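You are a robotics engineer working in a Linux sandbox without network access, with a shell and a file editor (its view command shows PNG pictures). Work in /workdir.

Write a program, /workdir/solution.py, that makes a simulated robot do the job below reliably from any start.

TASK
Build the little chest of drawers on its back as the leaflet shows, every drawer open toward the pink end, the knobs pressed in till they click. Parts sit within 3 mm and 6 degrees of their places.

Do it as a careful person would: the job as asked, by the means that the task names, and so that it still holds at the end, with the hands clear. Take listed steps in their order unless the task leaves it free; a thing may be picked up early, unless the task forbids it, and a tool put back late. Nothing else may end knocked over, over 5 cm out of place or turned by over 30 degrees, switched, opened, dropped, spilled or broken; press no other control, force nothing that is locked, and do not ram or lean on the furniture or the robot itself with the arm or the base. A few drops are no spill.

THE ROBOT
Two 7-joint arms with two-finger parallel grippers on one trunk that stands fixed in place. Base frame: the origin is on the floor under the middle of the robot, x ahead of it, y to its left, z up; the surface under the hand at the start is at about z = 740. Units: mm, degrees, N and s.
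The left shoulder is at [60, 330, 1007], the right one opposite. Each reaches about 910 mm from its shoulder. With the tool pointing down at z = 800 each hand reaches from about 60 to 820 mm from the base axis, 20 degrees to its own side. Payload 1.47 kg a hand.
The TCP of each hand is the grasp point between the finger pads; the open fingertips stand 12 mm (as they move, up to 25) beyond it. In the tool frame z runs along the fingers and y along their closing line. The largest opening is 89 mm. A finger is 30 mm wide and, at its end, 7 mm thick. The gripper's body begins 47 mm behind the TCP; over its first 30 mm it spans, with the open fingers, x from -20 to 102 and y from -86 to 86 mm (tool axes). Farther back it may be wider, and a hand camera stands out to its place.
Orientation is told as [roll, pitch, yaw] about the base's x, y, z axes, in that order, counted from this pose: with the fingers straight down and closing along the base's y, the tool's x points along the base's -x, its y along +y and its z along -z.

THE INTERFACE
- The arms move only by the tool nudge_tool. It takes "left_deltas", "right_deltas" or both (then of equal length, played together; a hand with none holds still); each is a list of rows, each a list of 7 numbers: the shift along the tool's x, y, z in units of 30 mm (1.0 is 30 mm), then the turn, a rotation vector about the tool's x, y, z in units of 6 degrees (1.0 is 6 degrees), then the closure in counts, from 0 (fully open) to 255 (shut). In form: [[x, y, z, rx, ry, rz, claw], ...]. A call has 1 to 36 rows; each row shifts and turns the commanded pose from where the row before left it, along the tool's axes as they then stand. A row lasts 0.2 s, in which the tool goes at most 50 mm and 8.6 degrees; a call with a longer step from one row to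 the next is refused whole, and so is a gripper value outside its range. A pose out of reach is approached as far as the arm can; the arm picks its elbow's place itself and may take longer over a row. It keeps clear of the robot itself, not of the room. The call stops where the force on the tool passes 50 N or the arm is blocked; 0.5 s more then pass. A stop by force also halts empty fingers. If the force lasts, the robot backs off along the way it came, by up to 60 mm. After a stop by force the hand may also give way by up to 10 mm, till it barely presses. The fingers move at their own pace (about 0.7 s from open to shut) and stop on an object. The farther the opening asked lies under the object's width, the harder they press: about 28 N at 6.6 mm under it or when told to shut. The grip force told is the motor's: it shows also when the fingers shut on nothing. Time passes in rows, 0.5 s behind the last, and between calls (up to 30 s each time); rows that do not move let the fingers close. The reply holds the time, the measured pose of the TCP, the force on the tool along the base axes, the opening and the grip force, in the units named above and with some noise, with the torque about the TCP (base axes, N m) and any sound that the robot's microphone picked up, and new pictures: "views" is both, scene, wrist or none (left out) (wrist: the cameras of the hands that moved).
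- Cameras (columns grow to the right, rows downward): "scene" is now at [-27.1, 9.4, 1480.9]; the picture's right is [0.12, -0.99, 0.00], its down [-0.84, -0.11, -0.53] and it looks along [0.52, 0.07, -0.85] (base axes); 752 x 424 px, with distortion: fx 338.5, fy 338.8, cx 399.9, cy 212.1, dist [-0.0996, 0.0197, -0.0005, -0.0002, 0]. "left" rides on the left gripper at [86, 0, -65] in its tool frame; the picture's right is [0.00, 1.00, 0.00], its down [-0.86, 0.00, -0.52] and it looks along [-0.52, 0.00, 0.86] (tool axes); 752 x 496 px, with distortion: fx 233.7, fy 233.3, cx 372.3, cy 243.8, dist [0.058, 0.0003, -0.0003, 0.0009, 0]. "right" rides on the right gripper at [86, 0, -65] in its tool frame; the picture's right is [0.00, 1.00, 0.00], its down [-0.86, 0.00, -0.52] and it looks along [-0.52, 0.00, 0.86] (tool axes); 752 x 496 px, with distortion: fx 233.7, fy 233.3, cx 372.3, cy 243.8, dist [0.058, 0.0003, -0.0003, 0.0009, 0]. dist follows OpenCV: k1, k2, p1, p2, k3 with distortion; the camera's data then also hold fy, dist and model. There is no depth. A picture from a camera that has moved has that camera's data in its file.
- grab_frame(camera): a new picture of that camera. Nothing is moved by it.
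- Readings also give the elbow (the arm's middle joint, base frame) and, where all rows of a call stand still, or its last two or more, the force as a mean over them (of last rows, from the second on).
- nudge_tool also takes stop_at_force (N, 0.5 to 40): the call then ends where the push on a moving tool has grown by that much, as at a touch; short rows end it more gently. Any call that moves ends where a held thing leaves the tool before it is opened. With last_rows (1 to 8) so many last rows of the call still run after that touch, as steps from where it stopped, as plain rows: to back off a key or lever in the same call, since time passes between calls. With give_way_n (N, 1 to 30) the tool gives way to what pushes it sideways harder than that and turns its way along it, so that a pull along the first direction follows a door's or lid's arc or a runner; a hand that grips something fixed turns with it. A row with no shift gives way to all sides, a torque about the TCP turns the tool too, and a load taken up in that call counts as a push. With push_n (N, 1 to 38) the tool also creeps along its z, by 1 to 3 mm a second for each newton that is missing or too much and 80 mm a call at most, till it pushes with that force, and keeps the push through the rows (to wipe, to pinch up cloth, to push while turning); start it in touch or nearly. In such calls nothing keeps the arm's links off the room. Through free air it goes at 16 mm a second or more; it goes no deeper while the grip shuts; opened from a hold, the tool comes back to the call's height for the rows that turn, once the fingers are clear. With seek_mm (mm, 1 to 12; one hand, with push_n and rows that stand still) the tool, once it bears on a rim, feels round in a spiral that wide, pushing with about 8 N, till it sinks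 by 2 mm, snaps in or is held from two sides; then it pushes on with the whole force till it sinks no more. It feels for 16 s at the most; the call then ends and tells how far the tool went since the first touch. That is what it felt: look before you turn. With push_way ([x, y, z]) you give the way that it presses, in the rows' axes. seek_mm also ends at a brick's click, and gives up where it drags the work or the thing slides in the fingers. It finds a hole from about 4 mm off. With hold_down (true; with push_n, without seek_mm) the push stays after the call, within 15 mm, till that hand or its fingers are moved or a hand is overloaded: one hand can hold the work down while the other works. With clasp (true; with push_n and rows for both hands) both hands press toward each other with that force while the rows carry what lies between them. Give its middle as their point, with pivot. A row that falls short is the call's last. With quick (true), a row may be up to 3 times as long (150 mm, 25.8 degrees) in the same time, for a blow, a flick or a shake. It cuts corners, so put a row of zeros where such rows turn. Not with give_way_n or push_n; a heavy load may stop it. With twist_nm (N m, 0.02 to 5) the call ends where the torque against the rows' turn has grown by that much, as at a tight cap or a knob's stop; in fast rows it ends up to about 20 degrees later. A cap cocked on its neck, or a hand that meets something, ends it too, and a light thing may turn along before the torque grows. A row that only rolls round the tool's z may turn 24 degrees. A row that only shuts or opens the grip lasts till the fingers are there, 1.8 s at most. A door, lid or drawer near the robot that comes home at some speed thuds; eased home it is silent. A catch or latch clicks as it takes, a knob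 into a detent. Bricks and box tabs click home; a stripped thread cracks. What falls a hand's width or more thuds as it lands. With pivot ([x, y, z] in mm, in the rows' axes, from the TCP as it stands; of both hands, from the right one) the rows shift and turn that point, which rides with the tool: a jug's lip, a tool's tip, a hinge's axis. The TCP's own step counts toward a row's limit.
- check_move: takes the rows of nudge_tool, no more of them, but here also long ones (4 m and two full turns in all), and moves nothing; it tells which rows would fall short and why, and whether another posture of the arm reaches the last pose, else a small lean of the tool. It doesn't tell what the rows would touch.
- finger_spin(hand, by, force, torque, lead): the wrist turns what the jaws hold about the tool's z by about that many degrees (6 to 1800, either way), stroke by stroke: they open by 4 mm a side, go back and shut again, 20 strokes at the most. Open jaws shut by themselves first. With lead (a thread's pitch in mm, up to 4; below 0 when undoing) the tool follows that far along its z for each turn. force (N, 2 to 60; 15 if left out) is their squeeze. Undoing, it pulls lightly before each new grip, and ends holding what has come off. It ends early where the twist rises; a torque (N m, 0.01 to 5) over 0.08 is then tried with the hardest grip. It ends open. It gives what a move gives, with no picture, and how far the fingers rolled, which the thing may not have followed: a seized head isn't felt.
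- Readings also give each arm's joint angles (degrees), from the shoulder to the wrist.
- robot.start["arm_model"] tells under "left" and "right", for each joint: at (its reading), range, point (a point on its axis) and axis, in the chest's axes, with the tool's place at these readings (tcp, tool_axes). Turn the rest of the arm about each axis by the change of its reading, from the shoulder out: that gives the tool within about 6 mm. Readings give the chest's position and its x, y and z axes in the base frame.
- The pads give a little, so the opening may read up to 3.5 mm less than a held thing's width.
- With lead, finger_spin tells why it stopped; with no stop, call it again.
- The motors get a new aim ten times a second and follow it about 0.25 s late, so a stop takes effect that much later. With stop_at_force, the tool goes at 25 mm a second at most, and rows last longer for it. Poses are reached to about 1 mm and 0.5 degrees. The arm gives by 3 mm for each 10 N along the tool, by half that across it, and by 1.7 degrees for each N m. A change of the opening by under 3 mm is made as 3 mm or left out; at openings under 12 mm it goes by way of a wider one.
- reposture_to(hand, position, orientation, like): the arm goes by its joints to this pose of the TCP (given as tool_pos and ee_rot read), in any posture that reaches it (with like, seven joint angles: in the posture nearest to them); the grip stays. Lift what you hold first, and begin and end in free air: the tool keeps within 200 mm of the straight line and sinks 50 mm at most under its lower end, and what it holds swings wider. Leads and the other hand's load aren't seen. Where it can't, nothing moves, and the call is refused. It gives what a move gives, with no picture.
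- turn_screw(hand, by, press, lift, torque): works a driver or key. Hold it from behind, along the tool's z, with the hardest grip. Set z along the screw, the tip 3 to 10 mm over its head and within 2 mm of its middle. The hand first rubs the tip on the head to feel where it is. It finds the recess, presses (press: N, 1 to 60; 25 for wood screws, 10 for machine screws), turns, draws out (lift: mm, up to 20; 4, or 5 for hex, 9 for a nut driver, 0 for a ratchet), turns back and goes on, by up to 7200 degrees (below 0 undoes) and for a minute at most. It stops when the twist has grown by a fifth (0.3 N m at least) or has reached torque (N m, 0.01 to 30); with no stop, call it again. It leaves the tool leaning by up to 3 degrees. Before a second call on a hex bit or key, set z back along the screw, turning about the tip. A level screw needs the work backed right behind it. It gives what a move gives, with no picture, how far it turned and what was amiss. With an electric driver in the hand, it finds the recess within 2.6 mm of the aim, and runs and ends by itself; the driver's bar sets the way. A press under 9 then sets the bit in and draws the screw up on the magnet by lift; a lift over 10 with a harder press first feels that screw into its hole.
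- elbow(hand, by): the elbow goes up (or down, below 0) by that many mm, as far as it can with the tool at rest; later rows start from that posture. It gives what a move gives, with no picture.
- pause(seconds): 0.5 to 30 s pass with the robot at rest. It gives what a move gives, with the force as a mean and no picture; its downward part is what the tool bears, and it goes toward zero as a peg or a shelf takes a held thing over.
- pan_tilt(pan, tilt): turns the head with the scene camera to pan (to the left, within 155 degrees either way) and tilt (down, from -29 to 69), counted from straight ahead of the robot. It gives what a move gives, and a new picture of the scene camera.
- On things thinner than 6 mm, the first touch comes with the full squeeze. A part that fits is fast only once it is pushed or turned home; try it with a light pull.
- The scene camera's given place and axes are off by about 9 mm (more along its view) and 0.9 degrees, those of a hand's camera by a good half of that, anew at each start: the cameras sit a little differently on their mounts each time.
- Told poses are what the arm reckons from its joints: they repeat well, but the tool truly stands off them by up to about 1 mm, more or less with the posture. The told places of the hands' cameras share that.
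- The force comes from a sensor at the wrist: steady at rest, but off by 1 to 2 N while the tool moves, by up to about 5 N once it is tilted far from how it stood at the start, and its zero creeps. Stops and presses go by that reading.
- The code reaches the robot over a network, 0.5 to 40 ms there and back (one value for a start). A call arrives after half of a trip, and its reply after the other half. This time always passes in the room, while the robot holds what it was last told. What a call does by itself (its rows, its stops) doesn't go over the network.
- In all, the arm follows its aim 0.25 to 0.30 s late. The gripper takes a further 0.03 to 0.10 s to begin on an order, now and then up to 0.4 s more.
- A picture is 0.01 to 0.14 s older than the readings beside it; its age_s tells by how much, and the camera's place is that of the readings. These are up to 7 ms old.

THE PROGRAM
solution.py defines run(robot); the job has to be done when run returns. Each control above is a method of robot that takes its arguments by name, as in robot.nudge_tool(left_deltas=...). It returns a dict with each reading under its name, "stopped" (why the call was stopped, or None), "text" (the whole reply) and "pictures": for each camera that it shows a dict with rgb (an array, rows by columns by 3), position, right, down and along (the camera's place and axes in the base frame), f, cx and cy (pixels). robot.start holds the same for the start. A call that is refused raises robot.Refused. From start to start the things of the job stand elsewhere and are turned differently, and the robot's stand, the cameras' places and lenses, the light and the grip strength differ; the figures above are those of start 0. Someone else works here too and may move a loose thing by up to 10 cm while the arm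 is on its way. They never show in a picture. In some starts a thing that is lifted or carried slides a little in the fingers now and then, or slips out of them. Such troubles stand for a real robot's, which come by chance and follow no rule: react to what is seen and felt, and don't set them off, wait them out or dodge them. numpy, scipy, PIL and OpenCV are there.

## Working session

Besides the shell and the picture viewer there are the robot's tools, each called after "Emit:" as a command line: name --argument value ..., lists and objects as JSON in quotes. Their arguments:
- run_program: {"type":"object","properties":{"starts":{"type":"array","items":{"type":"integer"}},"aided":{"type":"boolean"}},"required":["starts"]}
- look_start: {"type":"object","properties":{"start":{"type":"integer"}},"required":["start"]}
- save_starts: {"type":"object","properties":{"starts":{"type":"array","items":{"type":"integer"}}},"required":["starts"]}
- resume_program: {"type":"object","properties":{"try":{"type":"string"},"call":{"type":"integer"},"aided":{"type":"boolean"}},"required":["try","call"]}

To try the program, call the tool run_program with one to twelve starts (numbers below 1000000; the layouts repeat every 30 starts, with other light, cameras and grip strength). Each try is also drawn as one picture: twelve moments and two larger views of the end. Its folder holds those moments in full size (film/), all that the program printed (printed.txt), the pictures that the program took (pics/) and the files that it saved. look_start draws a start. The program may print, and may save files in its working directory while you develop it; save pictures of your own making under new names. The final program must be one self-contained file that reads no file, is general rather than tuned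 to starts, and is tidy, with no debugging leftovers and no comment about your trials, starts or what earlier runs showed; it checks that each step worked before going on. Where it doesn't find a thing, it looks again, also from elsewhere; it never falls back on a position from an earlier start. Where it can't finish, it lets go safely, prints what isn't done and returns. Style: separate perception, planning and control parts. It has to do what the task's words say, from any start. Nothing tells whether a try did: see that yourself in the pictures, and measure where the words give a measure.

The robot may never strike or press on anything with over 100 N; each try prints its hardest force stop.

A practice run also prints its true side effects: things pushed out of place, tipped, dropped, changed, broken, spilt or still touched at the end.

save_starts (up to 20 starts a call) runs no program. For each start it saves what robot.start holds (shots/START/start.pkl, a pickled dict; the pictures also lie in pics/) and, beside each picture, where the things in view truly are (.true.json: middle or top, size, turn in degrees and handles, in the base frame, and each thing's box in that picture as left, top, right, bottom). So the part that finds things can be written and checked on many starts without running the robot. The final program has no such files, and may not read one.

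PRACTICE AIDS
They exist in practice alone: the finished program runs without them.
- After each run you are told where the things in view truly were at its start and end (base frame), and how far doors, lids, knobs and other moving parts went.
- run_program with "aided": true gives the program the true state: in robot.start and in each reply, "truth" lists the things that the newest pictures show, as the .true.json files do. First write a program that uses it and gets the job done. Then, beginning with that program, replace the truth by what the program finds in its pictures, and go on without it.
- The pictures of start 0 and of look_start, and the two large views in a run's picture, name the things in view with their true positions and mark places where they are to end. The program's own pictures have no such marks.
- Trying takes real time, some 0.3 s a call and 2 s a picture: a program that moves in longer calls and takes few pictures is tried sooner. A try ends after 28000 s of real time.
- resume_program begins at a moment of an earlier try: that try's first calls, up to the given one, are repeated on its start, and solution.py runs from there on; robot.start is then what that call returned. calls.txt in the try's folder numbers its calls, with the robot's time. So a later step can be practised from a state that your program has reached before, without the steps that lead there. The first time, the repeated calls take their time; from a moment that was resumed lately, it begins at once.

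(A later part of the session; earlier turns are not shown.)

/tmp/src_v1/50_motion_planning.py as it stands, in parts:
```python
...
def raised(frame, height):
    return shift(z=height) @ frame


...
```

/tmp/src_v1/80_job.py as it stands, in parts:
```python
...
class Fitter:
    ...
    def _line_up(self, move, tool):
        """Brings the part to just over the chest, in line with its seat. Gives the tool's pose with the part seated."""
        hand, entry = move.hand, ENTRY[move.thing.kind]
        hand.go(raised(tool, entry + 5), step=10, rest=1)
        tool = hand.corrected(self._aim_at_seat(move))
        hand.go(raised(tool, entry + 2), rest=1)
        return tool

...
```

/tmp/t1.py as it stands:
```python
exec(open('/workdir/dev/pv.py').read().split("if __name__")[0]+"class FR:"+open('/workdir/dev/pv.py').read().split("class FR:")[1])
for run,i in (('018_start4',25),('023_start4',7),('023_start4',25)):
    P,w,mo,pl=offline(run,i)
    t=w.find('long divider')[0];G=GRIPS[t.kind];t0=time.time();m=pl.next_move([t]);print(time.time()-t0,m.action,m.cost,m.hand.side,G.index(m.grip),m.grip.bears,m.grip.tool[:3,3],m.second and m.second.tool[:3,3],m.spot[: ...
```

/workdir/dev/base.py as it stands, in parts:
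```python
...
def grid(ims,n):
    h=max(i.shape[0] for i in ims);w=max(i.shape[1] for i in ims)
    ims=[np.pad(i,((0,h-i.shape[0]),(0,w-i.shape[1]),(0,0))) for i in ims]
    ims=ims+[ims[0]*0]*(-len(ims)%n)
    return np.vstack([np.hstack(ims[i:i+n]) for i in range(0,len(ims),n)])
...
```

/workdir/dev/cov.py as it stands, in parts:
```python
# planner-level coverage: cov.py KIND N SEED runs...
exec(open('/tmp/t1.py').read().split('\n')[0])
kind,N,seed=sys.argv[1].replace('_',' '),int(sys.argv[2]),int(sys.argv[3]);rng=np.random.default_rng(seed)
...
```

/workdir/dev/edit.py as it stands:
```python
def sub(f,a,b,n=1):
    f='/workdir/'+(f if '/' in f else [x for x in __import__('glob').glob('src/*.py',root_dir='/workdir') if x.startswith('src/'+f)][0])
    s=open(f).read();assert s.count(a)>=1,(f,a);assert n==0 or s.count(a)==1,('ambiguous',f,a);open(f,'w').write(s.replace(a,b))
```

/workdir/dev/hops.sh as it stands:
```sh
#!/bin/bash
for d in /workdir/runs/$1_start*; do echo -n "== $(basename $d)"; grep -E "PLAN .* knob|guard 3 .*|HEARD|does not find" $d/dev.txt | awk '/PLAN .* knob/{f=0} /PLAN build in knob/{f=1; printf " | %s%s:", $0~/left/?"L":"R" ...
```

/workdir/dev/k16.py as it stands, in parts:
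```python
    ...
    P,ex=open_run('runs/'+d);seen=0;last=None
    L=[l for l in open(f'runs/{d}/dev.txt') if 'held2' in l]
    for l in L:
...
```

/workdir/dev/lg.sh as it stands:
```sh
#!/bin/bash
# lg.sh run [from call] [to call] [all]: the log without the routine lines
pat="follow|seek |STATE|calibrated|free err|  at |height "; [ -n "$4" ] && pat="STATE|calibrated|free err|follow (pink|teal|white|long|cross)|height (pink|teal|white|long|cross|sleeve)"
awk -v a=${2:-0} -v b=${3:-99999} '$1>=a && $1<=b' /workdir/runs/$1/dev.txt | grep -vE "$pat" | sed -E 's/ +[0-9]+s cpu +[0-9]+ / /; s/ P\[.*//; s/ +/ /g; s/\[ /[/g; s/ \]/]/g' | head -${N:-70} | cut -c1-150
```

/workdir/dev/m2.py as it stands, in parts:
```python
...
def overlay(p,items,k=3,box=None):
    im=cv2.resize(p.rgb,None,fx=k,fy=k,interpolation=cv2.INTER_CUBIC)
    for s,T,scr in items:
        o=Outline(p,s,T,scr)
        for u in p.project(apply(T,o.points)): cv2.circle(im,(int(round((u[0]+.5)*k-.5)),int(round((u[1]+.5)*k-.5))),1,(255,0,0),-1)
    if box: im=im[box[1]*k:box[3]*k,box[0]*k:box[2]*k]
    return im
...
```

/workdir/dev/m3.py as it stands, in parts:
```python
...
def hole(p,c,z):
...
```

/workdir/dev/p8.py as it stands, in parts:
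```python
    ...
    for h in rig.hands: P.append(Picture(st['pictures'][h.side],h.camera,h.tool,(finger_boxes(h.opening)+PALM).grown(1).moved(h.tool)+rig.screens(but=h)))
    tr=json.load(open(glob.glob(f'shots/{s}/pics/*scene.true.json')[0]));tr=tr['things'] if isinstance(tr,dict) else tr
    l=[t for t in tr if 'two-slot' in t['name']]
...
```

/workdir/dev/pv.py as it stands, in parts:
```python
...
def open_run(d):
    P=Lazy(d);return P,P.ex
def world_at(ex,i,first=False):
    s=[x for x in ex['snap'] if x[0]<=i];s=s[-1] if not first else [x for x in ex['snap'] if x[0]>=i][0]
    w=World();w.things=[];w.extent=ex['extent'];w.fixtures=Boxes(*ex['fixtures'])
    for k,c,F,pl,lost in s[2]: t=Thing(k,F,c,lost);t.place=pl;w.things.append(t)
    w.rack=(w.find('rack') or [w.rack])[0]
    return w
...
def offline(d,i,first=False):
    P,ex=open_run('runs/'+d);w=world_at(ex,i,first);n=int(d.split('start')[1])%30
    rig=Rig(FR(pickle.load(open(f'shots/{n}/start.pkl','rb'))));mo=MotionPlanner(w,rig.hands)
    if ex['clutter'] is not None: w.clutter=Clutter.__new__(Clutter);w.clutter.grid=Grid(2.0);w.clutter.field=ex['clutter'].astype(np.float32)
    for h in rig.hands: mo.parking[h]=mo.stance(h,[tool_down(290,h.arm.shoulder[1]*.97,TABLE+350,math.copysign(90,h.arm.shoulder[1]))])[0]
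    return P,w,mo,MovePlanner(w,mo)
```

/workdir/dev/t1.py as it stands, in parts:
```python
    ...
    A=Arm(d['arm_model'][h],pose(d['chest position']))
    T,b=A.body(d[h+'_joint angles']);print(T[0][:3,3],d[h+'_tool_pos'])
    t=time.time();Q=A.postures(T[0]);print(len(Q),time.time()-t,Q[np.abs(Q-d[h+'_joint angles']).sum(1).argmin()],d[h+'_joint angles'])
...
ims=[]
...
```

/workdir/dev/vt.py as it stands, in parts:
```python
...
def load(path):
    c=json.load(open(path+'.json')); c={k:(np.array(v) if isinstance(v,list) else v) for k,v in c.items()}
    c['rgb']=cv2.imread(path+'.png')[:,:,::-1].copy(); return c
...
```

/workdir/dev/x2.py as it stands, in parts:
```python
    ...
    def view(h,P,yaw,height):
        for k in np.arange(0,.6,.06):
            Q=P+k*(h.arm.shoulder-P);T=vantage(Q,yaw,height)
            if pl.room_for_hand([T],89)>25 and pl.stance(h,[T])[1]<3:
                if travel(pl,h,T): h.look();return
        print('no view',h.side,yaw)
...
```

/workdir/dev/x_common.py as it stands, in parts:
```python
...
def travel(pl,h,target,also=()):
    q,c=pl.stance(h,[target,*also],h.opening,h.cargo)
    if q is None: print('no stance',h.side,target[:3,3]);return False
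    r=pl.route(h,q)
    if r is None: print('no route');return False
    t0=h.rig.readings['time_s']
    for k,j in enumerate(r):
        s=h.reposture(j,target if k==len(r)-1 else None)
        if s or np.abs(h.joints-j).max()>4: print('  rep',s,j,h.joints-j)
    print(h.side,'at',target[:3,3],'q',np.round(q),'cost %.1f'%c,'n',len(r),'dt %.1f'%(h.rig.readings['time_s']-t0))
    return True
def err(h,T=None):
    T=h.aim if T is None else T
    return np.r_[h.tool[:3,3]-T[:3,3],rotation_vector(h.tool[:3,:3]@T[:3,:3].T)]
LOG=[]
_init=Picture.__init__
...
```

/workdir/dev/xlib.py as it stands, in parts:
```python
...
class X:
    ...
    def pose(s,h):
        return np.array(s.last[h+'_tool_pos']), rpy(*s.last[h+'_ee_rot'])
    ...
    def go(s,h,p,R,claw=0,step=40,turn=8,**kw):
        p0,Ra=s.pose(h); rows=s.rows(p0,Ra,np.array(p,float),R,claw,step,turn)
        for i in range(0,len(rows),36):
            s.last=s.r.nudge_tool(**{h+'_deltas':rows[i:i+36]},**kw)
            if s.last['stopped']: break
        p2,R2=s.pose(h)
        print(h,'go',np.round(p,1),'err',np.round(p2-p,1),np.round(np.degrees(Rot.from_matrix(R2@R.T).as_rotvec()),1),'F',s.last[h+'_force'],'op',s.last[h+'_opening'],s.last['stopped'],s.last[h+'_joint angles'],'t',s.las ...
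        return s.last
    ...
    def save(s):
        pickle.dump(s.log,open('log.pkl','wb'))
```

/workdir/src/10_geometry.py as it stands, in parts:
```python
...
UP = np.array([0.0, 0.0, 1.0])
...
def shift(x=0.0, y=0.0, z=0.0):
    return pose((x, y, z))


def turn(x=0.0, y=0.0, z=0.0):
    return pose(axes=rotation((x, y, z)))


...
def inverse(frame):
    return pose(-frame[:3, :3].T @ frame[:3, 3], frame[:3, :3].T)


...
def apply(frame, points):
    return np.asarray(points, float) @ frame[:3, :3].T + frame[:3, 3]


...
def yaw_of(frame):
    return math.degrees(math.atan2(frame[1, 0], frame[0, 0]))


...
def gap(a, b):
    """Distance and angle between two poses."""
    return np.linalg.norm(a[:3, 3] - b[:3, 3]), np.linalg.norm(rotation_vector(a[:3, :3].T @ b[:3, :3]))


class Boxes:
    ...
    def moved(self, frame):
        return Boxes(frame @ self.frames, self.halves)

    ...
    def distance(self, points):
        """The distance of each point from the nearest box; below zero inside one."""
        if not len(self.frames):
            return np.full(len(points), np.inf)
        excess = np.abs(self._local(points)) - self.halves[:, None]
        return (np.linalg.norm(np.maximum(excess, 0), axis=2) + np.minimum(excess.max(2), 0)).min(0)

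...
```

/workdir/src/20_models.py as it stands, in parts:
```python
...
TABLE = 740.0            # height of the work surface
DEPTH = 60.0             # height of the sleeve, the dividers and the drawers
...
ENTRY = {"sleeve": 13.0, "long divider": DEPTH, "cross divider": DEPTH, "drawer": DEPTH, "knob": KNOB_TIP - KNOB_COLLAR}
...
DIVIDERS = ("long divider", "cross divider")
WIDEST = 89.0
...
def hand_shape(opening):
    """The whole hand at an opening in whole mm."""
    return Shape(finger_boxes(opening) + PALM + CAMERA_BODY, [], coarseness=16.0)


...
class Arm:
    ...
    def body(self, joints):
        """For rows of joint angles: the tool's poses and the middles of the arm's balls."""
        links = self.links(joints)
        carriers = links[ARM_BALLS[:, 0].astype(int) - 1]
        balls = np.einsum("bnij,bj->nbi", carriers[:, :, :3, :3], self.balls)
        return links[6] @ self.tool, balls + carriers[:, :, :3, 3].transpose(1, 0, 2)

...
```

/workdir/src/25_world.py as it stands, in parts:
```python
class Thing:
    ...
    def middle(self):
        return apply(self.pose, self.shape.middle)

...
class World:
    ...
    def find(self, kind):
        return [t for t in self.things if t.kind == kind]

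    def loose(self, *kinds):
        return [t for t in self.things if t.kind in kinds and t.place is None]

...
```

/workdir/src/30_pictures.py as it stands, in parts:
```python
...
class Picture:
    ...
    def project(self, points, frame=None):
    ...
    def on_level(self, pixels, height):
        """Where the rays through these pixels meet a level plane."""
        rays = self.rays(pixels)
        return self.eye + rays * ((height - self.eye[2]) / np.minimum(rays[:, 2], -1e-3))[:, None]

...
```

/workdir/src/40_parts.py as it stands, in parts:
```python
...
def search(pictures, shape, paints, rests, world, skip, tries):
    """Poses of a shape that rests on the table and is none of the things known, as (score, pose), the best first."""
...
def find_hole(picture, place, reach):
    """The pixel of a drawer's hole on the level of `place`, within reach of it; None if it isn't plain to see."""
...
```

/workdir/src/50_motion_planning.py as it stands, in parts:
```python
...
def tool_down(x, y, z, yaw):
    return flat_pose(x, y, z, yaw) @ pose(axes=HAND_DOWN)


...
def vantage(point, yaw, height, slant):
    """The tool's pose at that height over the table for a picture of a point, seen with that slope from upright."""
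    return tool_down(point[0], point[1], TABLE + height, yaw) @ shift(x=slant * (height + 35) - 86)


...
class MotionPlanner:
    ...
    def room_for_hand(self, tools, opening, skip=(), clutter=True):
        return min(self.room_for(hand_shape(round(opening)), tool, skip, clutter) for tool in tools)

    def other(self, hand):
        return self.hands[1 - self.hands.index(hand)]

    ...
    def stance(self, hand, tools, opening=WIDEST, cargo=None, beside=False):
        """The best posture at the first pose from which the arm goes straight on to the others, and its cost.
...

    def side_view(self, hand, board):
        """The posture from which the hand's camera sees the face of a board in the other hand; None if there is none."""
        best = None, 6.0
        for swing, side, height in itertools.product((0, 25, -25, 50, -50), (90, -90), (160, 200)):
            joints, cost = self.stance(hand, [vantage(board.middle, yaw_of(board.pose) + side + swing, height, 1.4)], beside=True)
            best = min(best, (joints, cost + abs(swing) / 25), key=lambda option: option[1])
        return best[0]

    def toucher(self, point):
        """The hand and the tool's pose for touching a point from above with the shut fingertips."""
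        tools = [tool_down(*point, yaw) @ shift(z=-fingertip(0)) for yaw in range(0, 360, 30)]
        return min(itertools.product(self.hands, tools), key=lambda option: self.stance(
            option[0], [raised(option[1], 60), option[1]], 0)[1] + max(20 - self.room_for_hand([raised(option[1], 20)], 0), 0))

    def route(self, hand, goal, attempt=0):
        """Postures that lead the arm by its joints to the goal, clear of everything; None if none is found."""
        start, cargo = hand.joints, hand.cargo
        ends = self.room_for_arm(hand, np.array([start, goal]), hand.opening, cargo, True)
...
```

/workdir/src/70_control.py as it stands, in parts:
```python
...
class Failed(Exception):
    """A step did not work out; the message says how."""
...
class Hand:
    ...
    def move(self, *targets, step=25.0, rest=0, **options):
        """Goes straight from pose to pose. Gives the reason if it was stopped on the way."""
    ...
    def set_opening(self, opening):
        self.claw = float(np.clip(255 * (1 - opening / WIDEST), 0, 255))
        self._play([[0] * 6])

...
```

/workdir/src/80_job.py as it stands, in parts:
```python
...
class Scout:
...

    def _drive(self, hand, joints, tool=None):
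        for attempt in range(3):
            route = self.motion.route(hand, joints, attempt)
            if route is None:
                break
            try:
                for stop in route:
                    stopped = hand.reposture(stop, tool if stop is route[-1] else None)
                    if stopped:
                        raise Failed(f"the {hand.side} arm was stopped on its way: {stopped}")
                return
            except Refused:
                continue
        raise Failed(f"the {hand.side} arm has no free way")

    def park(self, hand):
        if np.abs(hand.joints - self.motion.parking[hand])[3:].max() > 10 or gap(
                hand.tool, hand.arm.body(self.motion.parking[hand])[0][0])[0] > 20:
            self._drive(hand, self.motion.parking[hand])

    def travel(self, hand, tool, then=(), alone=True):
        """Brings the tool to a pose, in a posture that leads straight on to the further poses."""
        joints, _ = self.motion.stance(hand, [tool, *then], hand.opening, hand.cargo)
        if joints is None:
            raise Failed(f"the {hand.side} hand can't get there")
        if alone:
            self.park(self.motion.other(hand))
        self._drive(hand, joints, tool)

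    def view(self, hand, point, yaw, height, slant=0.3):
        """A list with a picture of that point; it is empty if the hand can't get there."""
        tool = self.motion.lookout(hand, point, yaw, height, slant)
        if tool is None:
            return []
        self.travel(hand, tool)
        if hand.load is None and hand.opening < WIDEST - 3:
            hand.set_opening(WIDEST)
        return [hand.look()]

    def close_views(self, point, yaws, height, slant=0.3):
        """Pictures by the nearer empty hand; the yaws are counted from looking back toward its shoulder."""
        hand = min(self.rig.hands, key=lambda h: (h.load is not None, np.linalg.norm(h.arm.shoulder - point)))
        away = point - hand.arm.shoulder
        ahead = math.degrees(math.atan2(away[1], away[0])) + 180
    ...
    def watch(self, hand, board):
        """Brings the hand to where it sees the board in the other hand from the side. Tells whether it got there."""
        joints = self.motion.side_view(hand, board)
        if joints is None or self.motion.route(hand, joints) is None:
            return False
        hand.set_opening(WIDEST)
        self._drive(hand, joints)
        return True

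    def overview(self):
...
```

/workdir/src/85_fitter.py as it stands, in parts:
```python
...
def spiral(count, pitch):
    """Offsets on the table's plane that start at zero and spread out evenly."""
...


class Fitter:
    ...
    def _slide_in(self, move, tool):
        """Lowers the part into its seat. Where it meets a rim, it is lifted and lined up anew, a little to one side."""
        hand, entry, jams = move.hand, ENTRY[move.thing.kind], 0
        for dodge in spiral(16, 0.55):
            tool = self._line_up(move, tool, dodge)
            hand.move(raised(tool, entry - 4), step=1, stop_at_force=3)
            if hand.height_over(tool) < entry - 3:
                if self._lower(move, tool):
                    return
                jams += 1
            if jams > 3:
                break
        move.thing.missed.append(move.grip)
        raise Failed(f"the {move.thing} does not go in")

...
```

View /workdir/v/b.png

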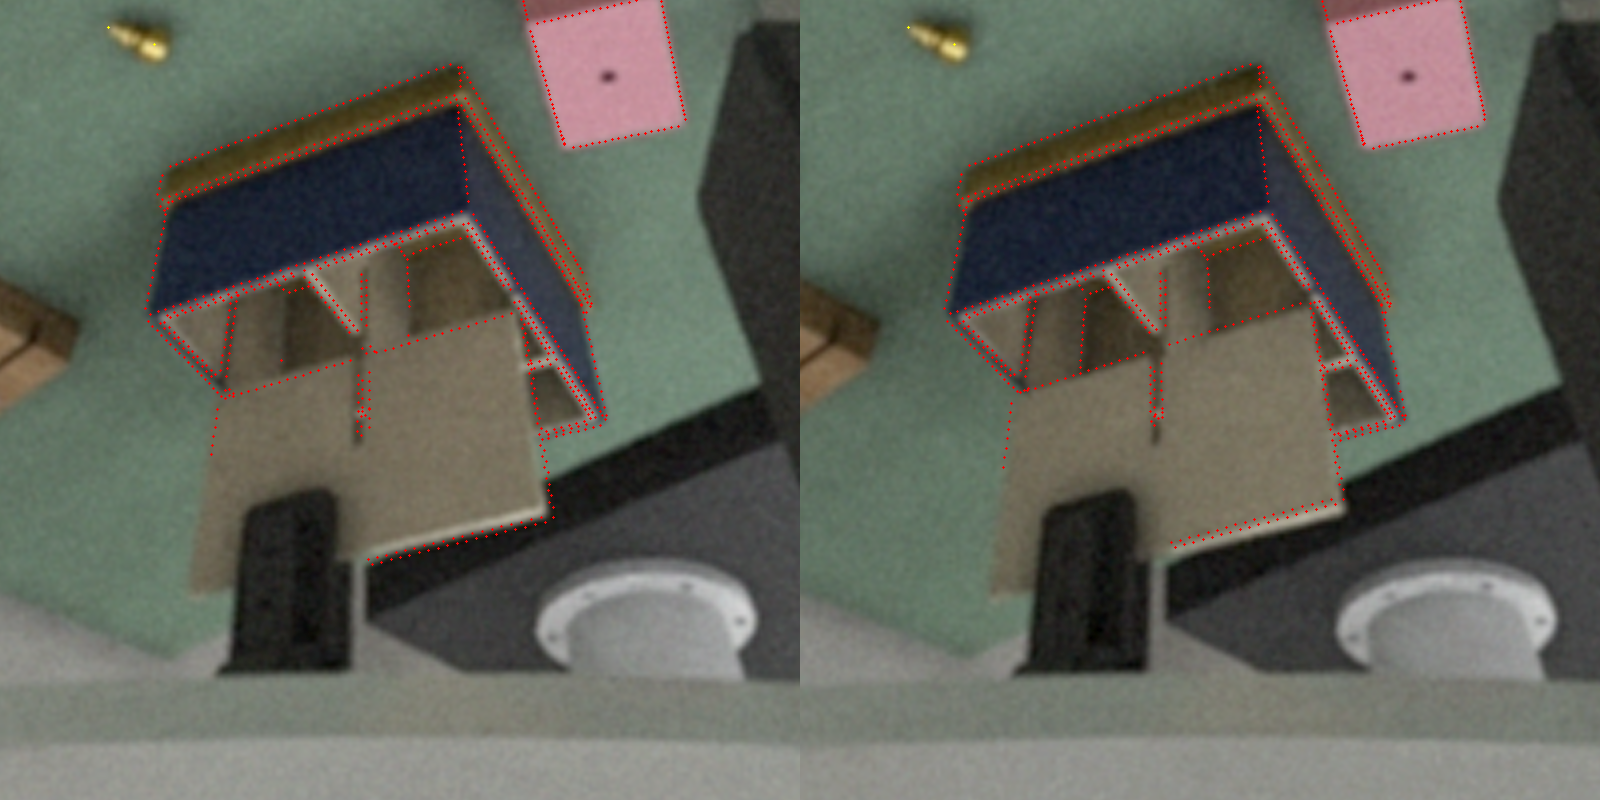

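```bash
cd /workdir && cat > dev/divstat.py <<'E'
import sys,glob,re,numpy as np
for d in sorted(sum([glob.glob(f'runs/{a}*/dev.txt') for a in sys.argv[1:]],[])):
    cur=None;out=[]
    for l in open(d):
        if 'PLAN' in l:
            cur=[] if 'build in' in l and 'divider' in l else None
            if cur is not None: out.append(cur)
        m=re.search(r'held(\d) .*divider.*terr \[([^\]]*)\]',l)
        if m and cur is not None:
            t=np.array(m.group(2).split(),float);cur.append(f'{np.hypot(*t[:2]):.1f}'+('*' if m.group(1)=='1' else ''))
    print(d.split('/')[1],' | '.join(' '.join(c) for c in out))
E
python3 dev/divstat.py 039 040 041 042; sed -n 95,251p src/30_pictures.py
```

```text
039_start10 1.1 1.5 | 0.3 0.6 | 0.4 0.7 0.1
039_start11 0.7 0.8 | 0.3 0.7 | 0.6 0.9
039_start12  | 0.7 0.8 | 0.8 0.8 | 0.2 0.1
039_start7 0.2 0.7 | 1.1 1.7 | 0.8 1.6
039_start8 0.7 0.7 | 0.6 0.6 | 0.2 1.1
039_start9 0.4 0.8 | 0.0 0.6 | 0.3 0.3
040_start10 3.9 4.2 3.3 2.9 1.0 | 0.4 0.7 | 0.4 0.9 0.1 0.9 0.6 0.7 0.4 0.7 0.5 0.4 0.3 0.3 0.3 0.3 0.2 0.9 0.3 | 0.2 0.9 1.6 0.3
040_start13 0.5 0.2 | 2.0 3.0 2.7 2.6 2.9 3.0 2.7 2.6 2.7 2.6 3.3 2.7 2.2 3.5 2.7 3.0 2.5
040_start14 1.2 0.7 | 0.6 0.4 | 1.3 0.4
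040_start19 0.9 0.9 | 1.4 1.5 | 0.8 1.4
040_start7 1.3 0.9 | 1.5 1.9 | 1.2 1.3
040_start8 0.4 0.6 | 0.2 1.3 | 0.4 0.2
041_start13 1.1 0.7 | 0.2 1.2 | 1.1 0.4
041_start14 1.3 0.9 | 0.1 0.7 | 0.7 0.8
041_start15 0.4 0.5 | 1.0 1.3 | 0.3 0.7
041_start16 0.3 0.3 | 0.6 1.2 | 1.1 1.2
041_start17 0.8 0.8 | 0.6 0.3 | 0.1 0.5
041_start18 1.5 1.4 | 0.7 0.2 | 0.6 1.0
042_start20 0.3 0.6 | 0.6 0.8 | 1.3 3.2 3.0 2.6 2.8 3.3 3.5 1.6 1.0 2.5 1.3 1.5 2.6 2.6 2.9 1.3 1.9 | 0.6 0.6
042_start21 2.3 1.8 | 1.0 1.5 | 
042_start22 0.4 0.8 | 0.7 1.1 | 0.5 0.7
042_start23 0.3 0.8 | 0.9 0.6 | 1.0 1.4
042_start24 0.5 0.2 | 0.1 0.6 | 0.1 1.0
042_start25 0.4 0.8 | 0.3 0.4 | 1.1 0.9
042_start26 1.5 1.6 | 1.6 1.6 1.6 | 1.4 1.1
    def on_level(self, pixels, height):
        """Where the rays through these pixels meet a level plane."""
        rays = self.rays(pixels)
        return self.eye + rays * ((height - self.eye[2]) / np.minimum(rays[:, 2], -1e-3))[:, None]

    def inside(self, pixels, margin=4):
        height, width = self.rgb.shape[:2]
        return ((pixels > margin) & (pixels < np.array([width, height]) - 1 - margin)).all(-1)

    def shows(self, points, screens=None):
        """Whether each point is in the picture and hidden neither by the hand nor by the screens."""
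        ahead = (points - self.eye) @ self.frame[:3, 2] > 10
        seen = ahead & self.inside(self.project(points))
        for boxes in (self.screens, screens):
            if boxes is not None and seen.any():
                seen[seen] = boxes.reach(self.eye, points[seen]) >= 1
        return seen

    def cover(self, boxes):
        """A mask of the pixels that these boxes fill."""
        mask = np.zeros(self.rgb.shape[:2], np.uint8)
        lattice = np.array(list(itertools.product(np.linspace(-1, 1, 6), repeat=3)))
        for frame, half in zip(boxes.frames, boxes.halves):
            points = apply(frame, lattice * half)
            local = apply(inverse(self.frame), points)
            points = points[local[:, 2] > 0.3 * np.abs(local[:, :2]).max(1) + 2]
            if len(points):
                cv2.fillConvexPoly(mask, cv2.convexHull(np.round(self.project(points)).astype(np.int32)), 1)
        return mask

    def open_pixels(self, boxes):
        """A mask of the pixels that neither the robot nor these boxes fill."""
        if self._robot is None or self._robot[0] is not self.camera.correction:
            self._robot = self.camera.correction, cv2.dilate(self.cover(self.screens), np.ones((7, 7)))
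        mask = (1 - (self._robot[1] | self.cover(boxes))).astype(np.float32)
        mask[[0, 1, -2, -1]] = mask[:, [0, 1, -2, -1]] = 0
        return mask

    def witness(self, points, paints, open_pixels):
        """For each point: how surely the picture has one of the paints there, and whether it is in open view."""
        pixels = self.project(points)
        seen = sample(open_pixels, pixels) * ((points - self.eye) @ self.frame[:3, 2] > 10)
        return self.painted(pixels, paints) * seen, seen

    def painted(self, pixels, paints):
        """How surely each pixel shows one of the paints, from 0 to 1."""
        hues, brightness = sample(self.hues, pixels), sample(self.brightness, pixels)
        result = np.zeros(brightness.shape)
        for paint in paints:
            start, end, tolerance, darkest = PAINTS[paint]
            way, offset = np.subtract(end, start), hues - start
            distance = np.linalg.norm(offset - np.clip(offset @ way / (way @ way), 0, 1)[..., None] * way, axis=-1)
            result = np.maximum(result, np.clip(np.minimum(3 - 2 * distance / tolerance,
                                                           (brightness - darkest) * 4), 0, 1))
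        return result

    def edge_strength(self, pixels, normals, blur=0.0):
        """How plainly an edge across each normal shows at the pixels, or within about `blur` of them; from 0 to 1."""
        if blur not in self._tensors:
            gx, gy = (cv2.Sobel(self.smooth, cv2.CV_32F, dx, 1 - dx, scale=1 / 8) for dx in (1, 0))
            tensor = np.dstack([(gx * gx).sum(2), (gx * gy).sum(2), (gy * gy).sum(2)])
            self._tensors[blur] = cv2.GaussianBlur(tensor, (0, 0), blur) * math.hypot(1, blur) if blur else tensor
        xx, xy, yy = np.moveaxis(sample(self._tensors[blur], pixels), -1, 0)
        nx, ny = normals[..., 0], normals[..., 1]
        across = np.maximum(xx * nx * nx + 2 * xy * nx * ny + yy * ny * ny, 0)
        strength = np.maximum(np.sqrt(across) - np.sqrt(np.maximum(xx + yy - across, 0)), 0)
        return strength / (strength + 8)


class Outline:
    """The edge points of a shape that one picture shows, and where they were found in it."""

    def __init__(self, picture, shape, frame, screens=None):
        self.picture = picture
        points, tangents = shape.points, shape.tangents
        blocks = shape.boxes.grown(-0.2).moved(frame)
        seen = picture.shows(apply(frame, points), blocks + screens if screens else blocks)
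        points, tangents = points[seen], tangents[seen]
        along = picture.project(apply(frame, points + tangents)) - picture.project(apply(frame, points))
        scale = picture.focal[0] / np.linalg.norm(apply(frame, points) - picture.eye, axis=1)
        clear = np.linalg.norm(along, axis=1) > 0.25 * scale
        self.points, self.along = points[clear], unit(along[clear])
        self.normals = self.along[:, ::-1] * (1, -1)
        self.found = self.weights = np.zeros(len(self.points))

    def strength(self, frames):
        """The summed edge strength for each of many poses."""
        return self.picture.edge_strength(self.picture.project(apply_each(frames, self.points)), self.normals).sum(1)

    def match(self, frame, reach):
        """Looks for the edges within `reach` pixels across the model's edges."""
        if not len(self.points):
            return self
        pixels = self.picture.project(apply(frame, self.points))
        steps = np.arange(-reach - 1, reach + 1.01, 0.5)
        grid = (pixels[:, None, None] + steps[:, None, None] * self.normals[:, None, None]
                + np.array([-1.5, -0.5, 0.5, 1.5])[:, None] * self.along[:, None, None])
        profile = sample(self.picture.smooth, grid).mean(2)
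        slope = np.linalg.norm(profile[:, 2:] - profile[:, :-2], axis=2)
        middle = slope[:, 1:-1]
        peaks = (middle >= slope[:, :-2]) & (middle >= slope[:, 2:])
        merit = peaks * np.sqrt(middle) * np.exp(-0.5 * (steps[2:-2] / (0.7 * reach)) ** 2)
        rows, best = np.arange(len(pixels)), merit.argmax(1)
        before, top, after = (slope[rows, best + k] for k in range(3))
        offset = steps[best + 2] + 0.25 * np.clip((after - before) / np.maximum(2 * top - before - after, 1e-6), -1, 1)
        self.found = (pixels * self.normals).sum(1) + offset
        self.weights = peaks[rows, best] * np.clip((top - 2.5) / 8, 0, 1)
        return self

    def errors(self, frame, camera_frame=None):
        """How many pixels each model edge lies off the edge found."""
        return (self.picture.project(apply(frame, self.points), camera_frame) * self.normals).sum(1) - self.found


def minimise(errors, weights, spread, start=None, rounds=4, tolerance=0.5):
    """Robust least squares on pixel errors; `spread` is how far each unknown may be from zero."""
    spread = np.asarray(spread, float)
    values = np.zeros(len(spread)) if start is None else np.array(start, float)
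    free = np.flatnonzero(spread > 0)
    base = errors(values)
    slopes = np.stack([(errors(values + 0.01 * np.eye(len(values))[k]) - base) / 0.01 for k in free], 1)
    step = np.zeros(len(free))
    for _ in range(rounds):
        trust = weights / (1 + ((base + slopes @ step) / tolerance) ** 2)
        normal = slopes.T @ (slopes * trust[:, None]) + np.diag(spread[free] ** -2.0)
        step = -np.linalg.solve(normal, slopes.T @ (trust * base) + values[free] / spread[free] ** 2)
    values[free] += step
    return values


def search_pose(pictures, shape, frame, pivot, ranges, screens=None):
    """The pose with the plainest edges among offsets in the pivot's axes; ranges: {axis: (half span, step)}."""
    outlines = [Outline(p, shape, frame, screens) for p in pictures]
    ticks = [np.arange(-ranges[k][0], ranges[k][0] + 1e-6, ranges[k][1]) if k in ranges else [0.0] for k in range(6)]
    frames = pivot @ twists(np.array(list(itertools.product(*ticks)))) @ inverse(pivot) @ frame
    batches = np.array_split(frames, len(frames) // 500 + 1)
    merit = sum(np.concatenate([o.strength(b) for b in batches]) for o in outlines if len(o.points))
    return frames[np.argmax(merit)] if np.ndim(merit) else frame


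def fit_pose(pictures, shape, frame, pivot, spread, screens=None, prior=None):
    """Refines a pose on the edges, by offsets in the pivot's axes. Gives it with the share of the edges that agree."""
    local = inverse(pivot) @ (frame if prior is None else prior)
    offset = inverse(pivot) @ frame @ inverse(local)
    values = np.r_[offset[:3, 3], rotation_vector(offset)]
    for reach in (2.5, 1.5, 1.5):
        outlines = [Outline(p, shape, frame, screens).match(frame, reach) for p in pictures]
        if sum(len(o.points) for o in outlines) < 12:
            return frame, 0.0
        weights = np.concatenate([o.weights for o in outlines])

        def errors(v, outlines=outlines):
            return np.concatenate([o.errors(pivot @ twist(v) @ local) for o in outlines])

        values = minimise(errors, weights, spread, values)
        frame = pivot @ twist(values) @ local
    return frame, float(np.mean((np.abs(errors(values)) < 0.8) & (weights > 0.15)))
```

```bash
cd /workdir && python3 - <<'E'
exec(open('/workdir/dev/edit.py').read())
p='src/50_motion_planning.py';s=open(p).read()
a=s.index('    def side_view');b=s.index('    def toucher')
s=s[:a]+'''    def side_view(self, hand, board):
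        """The posture from which the hand's camera sees the face of a board in the other hand; None if there is none.

        A hand that leans toward the board brings its camera nearer than one that hangs beside it."""
        views, best = [], (None, 9.0)
        for swing, side in itertools.product((0, 25, -25, 50, -50), (90, -90)):
            yaw, cost = yaw_of(board.pose) + side + swing, abs(swing) / 25
            views += [(cost + 3, vantage(board.middle, yaw, height, 1.4)) for height in (160, 200)]
            beside = tool_down(*board.middle[:2], TABLE + 115, yaw) @ shift(x=-(110 + abs(swing)) / math.cos(math.radians(swing)))
            views += [(1.5 * cost + back / 30, beside @ shift(x=-back) @ turn(y=lean)) for lean, back in ((62, 0), (45, 25))]
        for cost, tool in sorted(views, key=lambda view: view[0]):
            if cost < best[1] and self.room_for_hand([tool], WIDEST, [board]) > 15:
                joints, more = self.stance(hand, [tool], beside=True)
                best = min(best, (joints, cost + more), key=lambda option: option[1])
        return best[0]

'''+s[b:]
open(p,'w').write(s)
sub('85','''        hand, entry, jams = move.hand, ENTRY[move.thing.kind], 0
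        for dodge in spiral(16, 0.55):
            tool = self._line_up(move, tool, dodge)
''','''        hand, entry, jams = move.hand, ENTRY[move.thing.kind], 0
        doubt = (1.6, 0.6, 0) if move.thing.kind in DIVIDERS else (1, 1, 0)
        for dodge in spiral(16, 0.55):
            tool = self._line_up(move, tool, tool[:3, :3] @ (dodge * doubt))
''')
E
cat > /tmp/n5.py <<'E'
exec(open('/tmp/t1.py').read().split('\n')[0])
for d in sorted(glob.glob('runs/04[12]_*')):
    d=d[5:];P,ex=open_run('runs/'+d);L=open(f'runs/{d}/dev.txt').read().split('\n');out=[]
    for k,l in enumerate(L):
        if 'PLAN build in' in l and 'divider' in l:
            h=next((x for x in L[k:k+14] if 'held' in x and 'terr' in x),None)
            if not h: continue
            at=[x for x in L[k:L.index(h)] if ' at ' in x][-1]
            i=int(re.search(r' p(\d+) ',h).group(1));P,w,mo,pl=offline(d,i)
            H=mo.hands[0 if 'at left' in at else 1];O=mo.other(H);R=H.rig.readings
            R[H.side+'_joint angles']=np.array(re.search(r'q\[([^\]]*)\]',at).group(1).split(),float);R[H.side+'_opening']=3
            R[O.side+'_joint angles']=mo.parking[O]
            T=H.arm.body(H.joints)[0][0];t=min(w.loose(*DIVIDERS),key=lambda t:np.linalg.norm(t.middle-T[:3,3]));H.load=t;H.grip=inverse(T)@t.pose
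            t0=time.time();q=mo.side_view(O,t)
            if q is None: out.append('none');continue
            W=O.arm.body(q)[0][0];eye=apply(W,(86,0,-65));r=mo.route(O,q)
            gapm=min(hand_shape(22).boxes.moved(raised(T,z)).distance(apply(W,hand_shape(89).skin)).min() for z in (0,-50,-100))
            out.append('d%.0f lean%.0f gap%.0f %s %.1fs'%(np.linalg.norm(eye-t.middle+35*UP),math.degrees(math.acos(-W[2,2])),gapm,'ok' if r else 'NOROUTE',time.time()-t0))
    print(d,out,flush=True)
E
python3 /tmp/n5.py
```

```text
041_start13 ['d178 lean62 gap31 NOROUTE 7.8s', 'd172 lean45 gap37 ok 0.2s', 'd178 lean62 gap28 NOROUTE 6.3s']
041_start14 ['d177 lean62 gap46 ok 0.1s', 'd177 lean62 gap32 ok 0.1s', 'd177 lean62 gap22 ok 0.1s']
041_start15 ['d177 lean62 gap44 ok 0.1s', 'd173 lean45 gap42 ok 0.5s', 'd177 lean62 gap37 ok 0.4s']
041_start16 ['d177 lean62 gap42 ok 0.1s', 'd207 lean62 gap77 ok 0.3s', 'd173 lean45 gap43 ok 0.5s']
041_start17 ['d172 lean45 gap40 ok 1.3s', 'd172 lean45 gap39 ok 0.1s', 'd177 lean62 gap36 ok 0.1s']
041_start18 ['d301 lean0 gap67 ok 1.0s', 'd178 lean62 gap33 ok 0.1s', 'd177 lean62 gap29 ok 0.1s']
042_start20 ['d173 lean45 gap36 ok 0.2s', 'd207 lean62 gap64 ok 0.3s', 'd202 lean45 gap91 ok 0.4s', 'd204 lean45 gap76 ok 0.7s']
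042_start21 ['d178 lean62 gap41 ok 0.1s', 'd179 lean62 gap31 ok 0.4s']
042_start22 ['d178 lean62 gap42 ok 0.1s', 'd177 lean62 gap32 ok 0.4s', 'd177 lean62 gap32 ok 0.1s']
042_start23 ['d173 lean45 gap40 ok 0.2s', 'd207 lean62 gap81 ok 0.3s', 'd206 lean62 gap78 ok 0.4s']
042_start24 ['d177 lean62 gap46 ok 0.4s', 'd176 lean62 gap28 ok 0.1s', 'd176 lean62 gap36 ok 0.1s']
042_start25 ['d172 lean45 gap43 ok 0.1s', 'd208 lean62 gap78 ok 0.3s', 'd173 lean45 gap42 ok 0.2s']
042_start26 ['d178 lean62 gap43 ok 0.1s', 'd173 lean45 gap40 ok 0.3s', 'd174 lean45 gap39 ok 0.4s']
```

```bash
cd /workdir && python3 - <<'E'
exec(open('/workdir/dev/edit.py').read())
p='src/50_motion_planning.py';s=open(p).read()
a=s.index('    def side_view');b=s.index('    def toucher')
s=s[:a]+'''    def side_view(self, hand, board, leaning):
        """The posture from which the hand's camera sees the face of a board in the other hand; None if there is none.

        A hand that leans toward the board brings its camera nearer than one that hangs beside it."""
        best = None, 6.0
        for swing, side in itertools.product((0, 25, -25, 50, -50)[:3 if leaning else 5], (90, -90)):
            yaw = yaw_of(board.pose) + side + swing
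            beside = tool_down(*board.middle[:2], TABLE + 115, yaw) @ shift(x=-120 - 1.3 * abs(swing))
            near = [beside @ turn(y=62), beside @ shift(x=-25) @ turn(y=45)]
            for tool in near if leaning else [vantage(board.middle, yaw, height, 1.4) for height in (160, 200)]:
                if self.room_for_hand([tool], WIDEST, [board]) > 20:
                    joints, cost = self.stance(hand, [tool], beside=True)
                    best = min(best, (joints, cost + abs(swing) / 25), key=lambda option: option[1])
        return best[0]

'''+s[b:]
open(p,'w').write(s)
sub('80','''        joints = self.motion.side_view(hand, board)
        if joints is None or self.motion.route(hand, joints) is None:
            return False
        hand.set_opening(WIDEST)
        self._drive(hand, joints)
        return True
''','''        hand.set_opening(WIDEST)
        for leaning in (True, False):
            joints = self.motion.side_view(hand, board, leaning)
            if joints is not None and self._drive(hand, joints):
                return True
        return False
''')
sub('80','''    def _drive(self, hand, joints, tool=None):
''','''    def _drive(self, hand, joints, tool=None):
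        """Takes the arm by its joints to a posture. Tells whether it found a free way."""
''')
sub('80','''                return
            except Refused:
                continue
        raise Failed(f"the {hand.side} arm has no free way")
''','''                return True
            except Refused:
                continue
        return False
''')
sub('80','''        if np.abs(hand.joints - self.motion.parking[hand])[3:].max() > 10 or gap(
                hand.tool, hand.arm.body(self.motion.parking[hand])[0][0])[0] > 20:
            self._drive(hand, self.motion.parking[hand])
''','''        joints = self.motion.parking[hand]
        there = np.abs(hand.joints - joints)[3:].max() < 10 and gap(hand.tool, hand.arm.body(joints)[0][0])[0] < 20
        if not there and not self._drive(hand, joints):
            raise Failed(f"the {hand.side} arm has no free way back")
''')
sub('80','''        self._drive(hand, joints, tool)
''','''        if not self._drive(hand, joints, tool):
            raise Failed(f"the {hand.side} arm has no free way")
''')
E
grep -n "_drive\|side_view" dev/x_*.py; for r in "041_start13 570 582" "042_start25 462 476" "042_start25 372 380" "042_start23 560 626"; do N=45 dev/lg.sh $r all | grep -v "follow sleeve" | cut -c1-220; echo; done
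```

```text
 570 p128 at left [292. -215. 804.] q[65. 32. 6. 102. -21. 44. -95.]
 571 p129 held1 knob d[-0.49 0.5 0.1 0. 0. 0.] terr [0.25 0.15 0.1] 55.8
 574 p129 guard 3 stop err[-0.15 -0.4 1.6 0. -0. 0.2] F[0.1 -0.4 0.7]
 578 p130 follow knob True m0.83 d3.2/0.0 terr [-0.7 0. 0.] 88.0 
 578 p130 PLAN build in knob [277.3 -218. 747.] right g0 c1.4 place [29.5 0.] 0
 578 p130 FAILED the left arm has no free way
 580 p130 PLAN build in knob [277.3 -218. 747.] right g0 c1.4 place [29.5 0.] 0

 463 p104 follow knob True m0.87 d0.0/0.0 terr [0.8 0.9 0.] 90.0 
 465 p105 follow knob True m0.86 d0.7/0.0 terr [0.2 1.2 0.] 90.0 
 468 p105 shut 14.0 g18.5
 470 p105 FAILED the left arm has no free way
 471 p105 shut 14.0 g19.1
 473 p105 PLAN build in knob [287.18 -220.71 868.8] left g0 c0.3 place [29.5 -43.] -150

 372 p89 shut 14.0 g19.3
 376 p89 REFUSED it found no way there; nothing moved [-14.9, 33.8, 42.1, 118.9, 79.9, 53.7, 61.7] [-33. 54. 80. 136. 162. 35. 138.] [386. 132. 931.] 
 378 p89 at right [386. 132. 871.] q[-28. 61. 70. 136. 155. 40. 136.]
 379 p90 held1 knob d[0.11 -0.48 0.88 0. 0. -0.] terr [-1.58 0.71 -0.95] 90.2

 560 p121 held1 knob d[-0.01 0.2 -0.05 -0. -0. -0.] terr [-1.1 -0.78 0.36] 89.7
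 562 p121 guard 3 stop err[-0.38 0.33 7.69 0.09 0. 0.12] F[-0.1 -0.8 -0.7]
 564 p122 held1 knob d[0.03 -0.14 0.25 0. 0. -0.] terr [-0.99 -0.71 0.52] 90.2
 566 p122 guard 3 stop err[-0.8 -0.1 7.46 0.06 -0.1 -0.05] F[-0.2 -0.8 -0.5]
 568 p123 held1 knob d[0.03 0.1 0.25 -0. -0. 0.] terr [-0.67 -0.76 -0.3] 90.1
 570 p123 guard 3 stop err[-0.69 -0.28 6.88 0.01 -0.2 0.15] F[-0.2 -0.8 -0.1]
 572 p124 held1 knob d[0.04 -0.14 0.3 0. 0. -0.] terr [-0.57 0.13 -0.42] 90.1
 574 p124 guard 3 stop err[-0.39 -0.03 6.86 -0.06 0.2 -0.15] F[-0.3 -1.3 -0.9]
 576 p125 held1 knob d[-0.04 -0.06 -0.35 0. 0. -0.] terr [-1.08 -0.26 0.68] 89.6
 578 p125 guard 3 stop err[-0.21 -0.12 7.07 -0.02 0.1 -0.21] F[-0.1 -1. -0.6]
 580 p126 held1 knob d[0.06 0.11 0.54 -0. 0. 0.] terr [-0.07 -0.55 -0.49] 90.1
 582 p126 guard 3 stop err[-0.51 0.15 6.87 0.01 -0. 0.08] F[-0.3 -0.8 -0.5]
 584 p127 held1 knob d[-0.06 0.09 -0.5 0. -0. -0.] terr [-1.28 -0.17 -0.21] 90.1
 586 p127 guard 3 stop err[-0.83 0.23 7.48 -0. -0.1 -0.15] F[-0.3 -1. -0.4]
 588 p128 held1 knob d[0.03 -0.15 0.25 -0. -0. -0.] terr [-0.26 -0.43 -0.63] 90.0
 590 p128 guard 3 stop err[-0.5 0.25 6.58 0.03 -0.1 0.12] F[0. -0.8 -0.1]
 592 p129 held1 knob d[0.02 0.26 0.19 -0. 0. 0.] terr [-0.73 -0.49 0.56] 90.1
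 594 p129 guard 3 stop err[-0.64 -0.1 7.4 0.08 -0.2 0.25] F[0. -0.8 -0.2]
 596 p130 held1 knob d[-0.04 -0.16 -0.3 0. -0. 0.] terr [-1.26 -0.04 0.19] 90.0
 598 p130 guard 3 stop err[-1.34 -0.35 7.02 0.01 -0.2 0.11] F[-0.1 -0.9 -0.1]
 600 p131 held1 knob d[0.01 -0.15 0.05 0. 0. 0.] terr [-1.18 -0.1 -0.19] 90.1
 602 p131 guard 3 stop err[-1.37 -0.01 6.65 -0.04 -0.3 -0.05] F[-0.1 -0.9 -0.2]
 604 p132 held1 knob d[-0. 0.15 -0. 0. -0. -0.] terr [-0.81 -0.45 0.58] 90.0
 606 p132 guard 3 stop err[-1.31 0.48 7.53 -0.08 -0.1 0.02] F[-0.5 -1. -0.2]
 608 p133 held1 knob d[0.01 0.35 0.04 -0. -0. -0.] terr [-0.62 -0.59 0.2] 89.8
 610 p133 guard 3 stop err[-1.36 -0. 6.74 -0.1 0.2 0.14] F[-0.3 -0.8 0.3]
 612 p134 held1 knob d[0. -0.35 0.01 -0. 0. -0.] terr [-1.12 -0.1 0.25] 89.8
 614 p134 guard 3 stop err[-1.72 0.45 6.89 -0.08 -0.1 -0.19] F[0.1 -0.9 0.1]
 616 p135 held1 knob d[-0.03 -0.15 -0.25 -0. -0. -0.] terr [-0.31 -0.05 -0.51] 90.3
 618 p135 guard 3 stop err[-1.23 0.32 7.57 -0.07 0.1 -0.08] F[-0.2 -1. -0.1]
```

```bash
cd /workdir && N=14 dev/lg.sh 042_start23 535 552 all | cut -c1-200; cat > /tmp/n6.py <<'E'
exec(open('/tmp/t1.py').read().split('\n')[0])
P,ex=open_run('runs/042_start23');ims=[]
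for i in (117,118,119,120,123,130):
    w=world_at(ex,i);p=P[i];k=min(w.loose('knob'),key=lambda t:np.linalg.norm(t.middle-p.tool[:3,3]))
    dr=min(w.find('drawer'),key=lambda t:np.linalg.norm(t.middle-k.middle));hole=apply(dr.pose,DEPTH*UP)
    tr=json.load(open(p.file+'.true.json')) if os.path.exists(p.file+'.true.json') else None
    px=find_hole(p,hole,3)
    print(i,hole,None if px is None else p.on_level(px,hole[2])[0],k.pose[:3,3],k.pose[:3,2])
    u=p.project(k.pose[:3,3]).astype(int)
    ims.append(overlay(p,[np.array([hole,apply(k.pose,(0,0,-17.5)),apply(k.pose,(0,0,4.5))])],5,[u[0]-50,u[1]-60,u[0]+50,u[1]+40],.7))
vt.save('v/a.png',grid(ims,3))
E
python3 /tmp/n6.py
```

```text
 536 p115 at right [512. -96. 827.] q[25. 21. 1. 113. 7. 50. 47.]
 538 p116 follow knob True m0.86 d0.4/0.0 terr [-0.76 0.18 0.] 0.0 
 540 p117 follow knob True m0.82 d0.7/4.0 terr [0.14 0.48 0.] 4.0 
 543 p117 shut 14.0 g28.2
 549 p117 at right [413. 169. 871.] q[34. 50. 49. 112. -122. 102. 139.]
 550 p118 held1 knob d[-0.12 0.28 -0.95 0. -0. 0.] terr [-0.59 0.04 -0.15] 89.9
 550 p118 follow sleeve True m0.83 d0.3/0.1 terr [0.27 0.34 -0.11] 0.3 
 552 p119 held1 knob d[-0.04 0.29 -0.3 0. -0. -0.] terr [-1.49 -0.45 -0.05] 89.9
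 552 p119 follow sleeve True m0.81 d0.3/0.0 terr [-0.06 0.35 -0.11] 0.3 
117 [481.66  76.57 802.89] None [495.77 -88.77 747.  ] [ 0.87 -0.5   0.  ]
118 [433.75 168.88 802.89] [433.36 168.   802.89] [433.42 169.04 859.35] [ 0. -0.  1.]
119 [433.04 168.02 802.89] [433.01 167.83 802.89] [433.52 167.54 836.45] [ 0. -0.  1.]
120 [433.03 167.85 802.89] [433.33 168.3  802.89] [432.78 167.83 835.75] [-0. -0.  1.]
123 [433.62 168.44 802.88] [433.68 168.5  802.88] [434.31 167.25 836.2 ] [-0.  0.  1.]
130 [434.4  169.31 802.88] [434.22 169.2  802.88] [434.74 169.96 835.69] [-0.  0.  1.]
```

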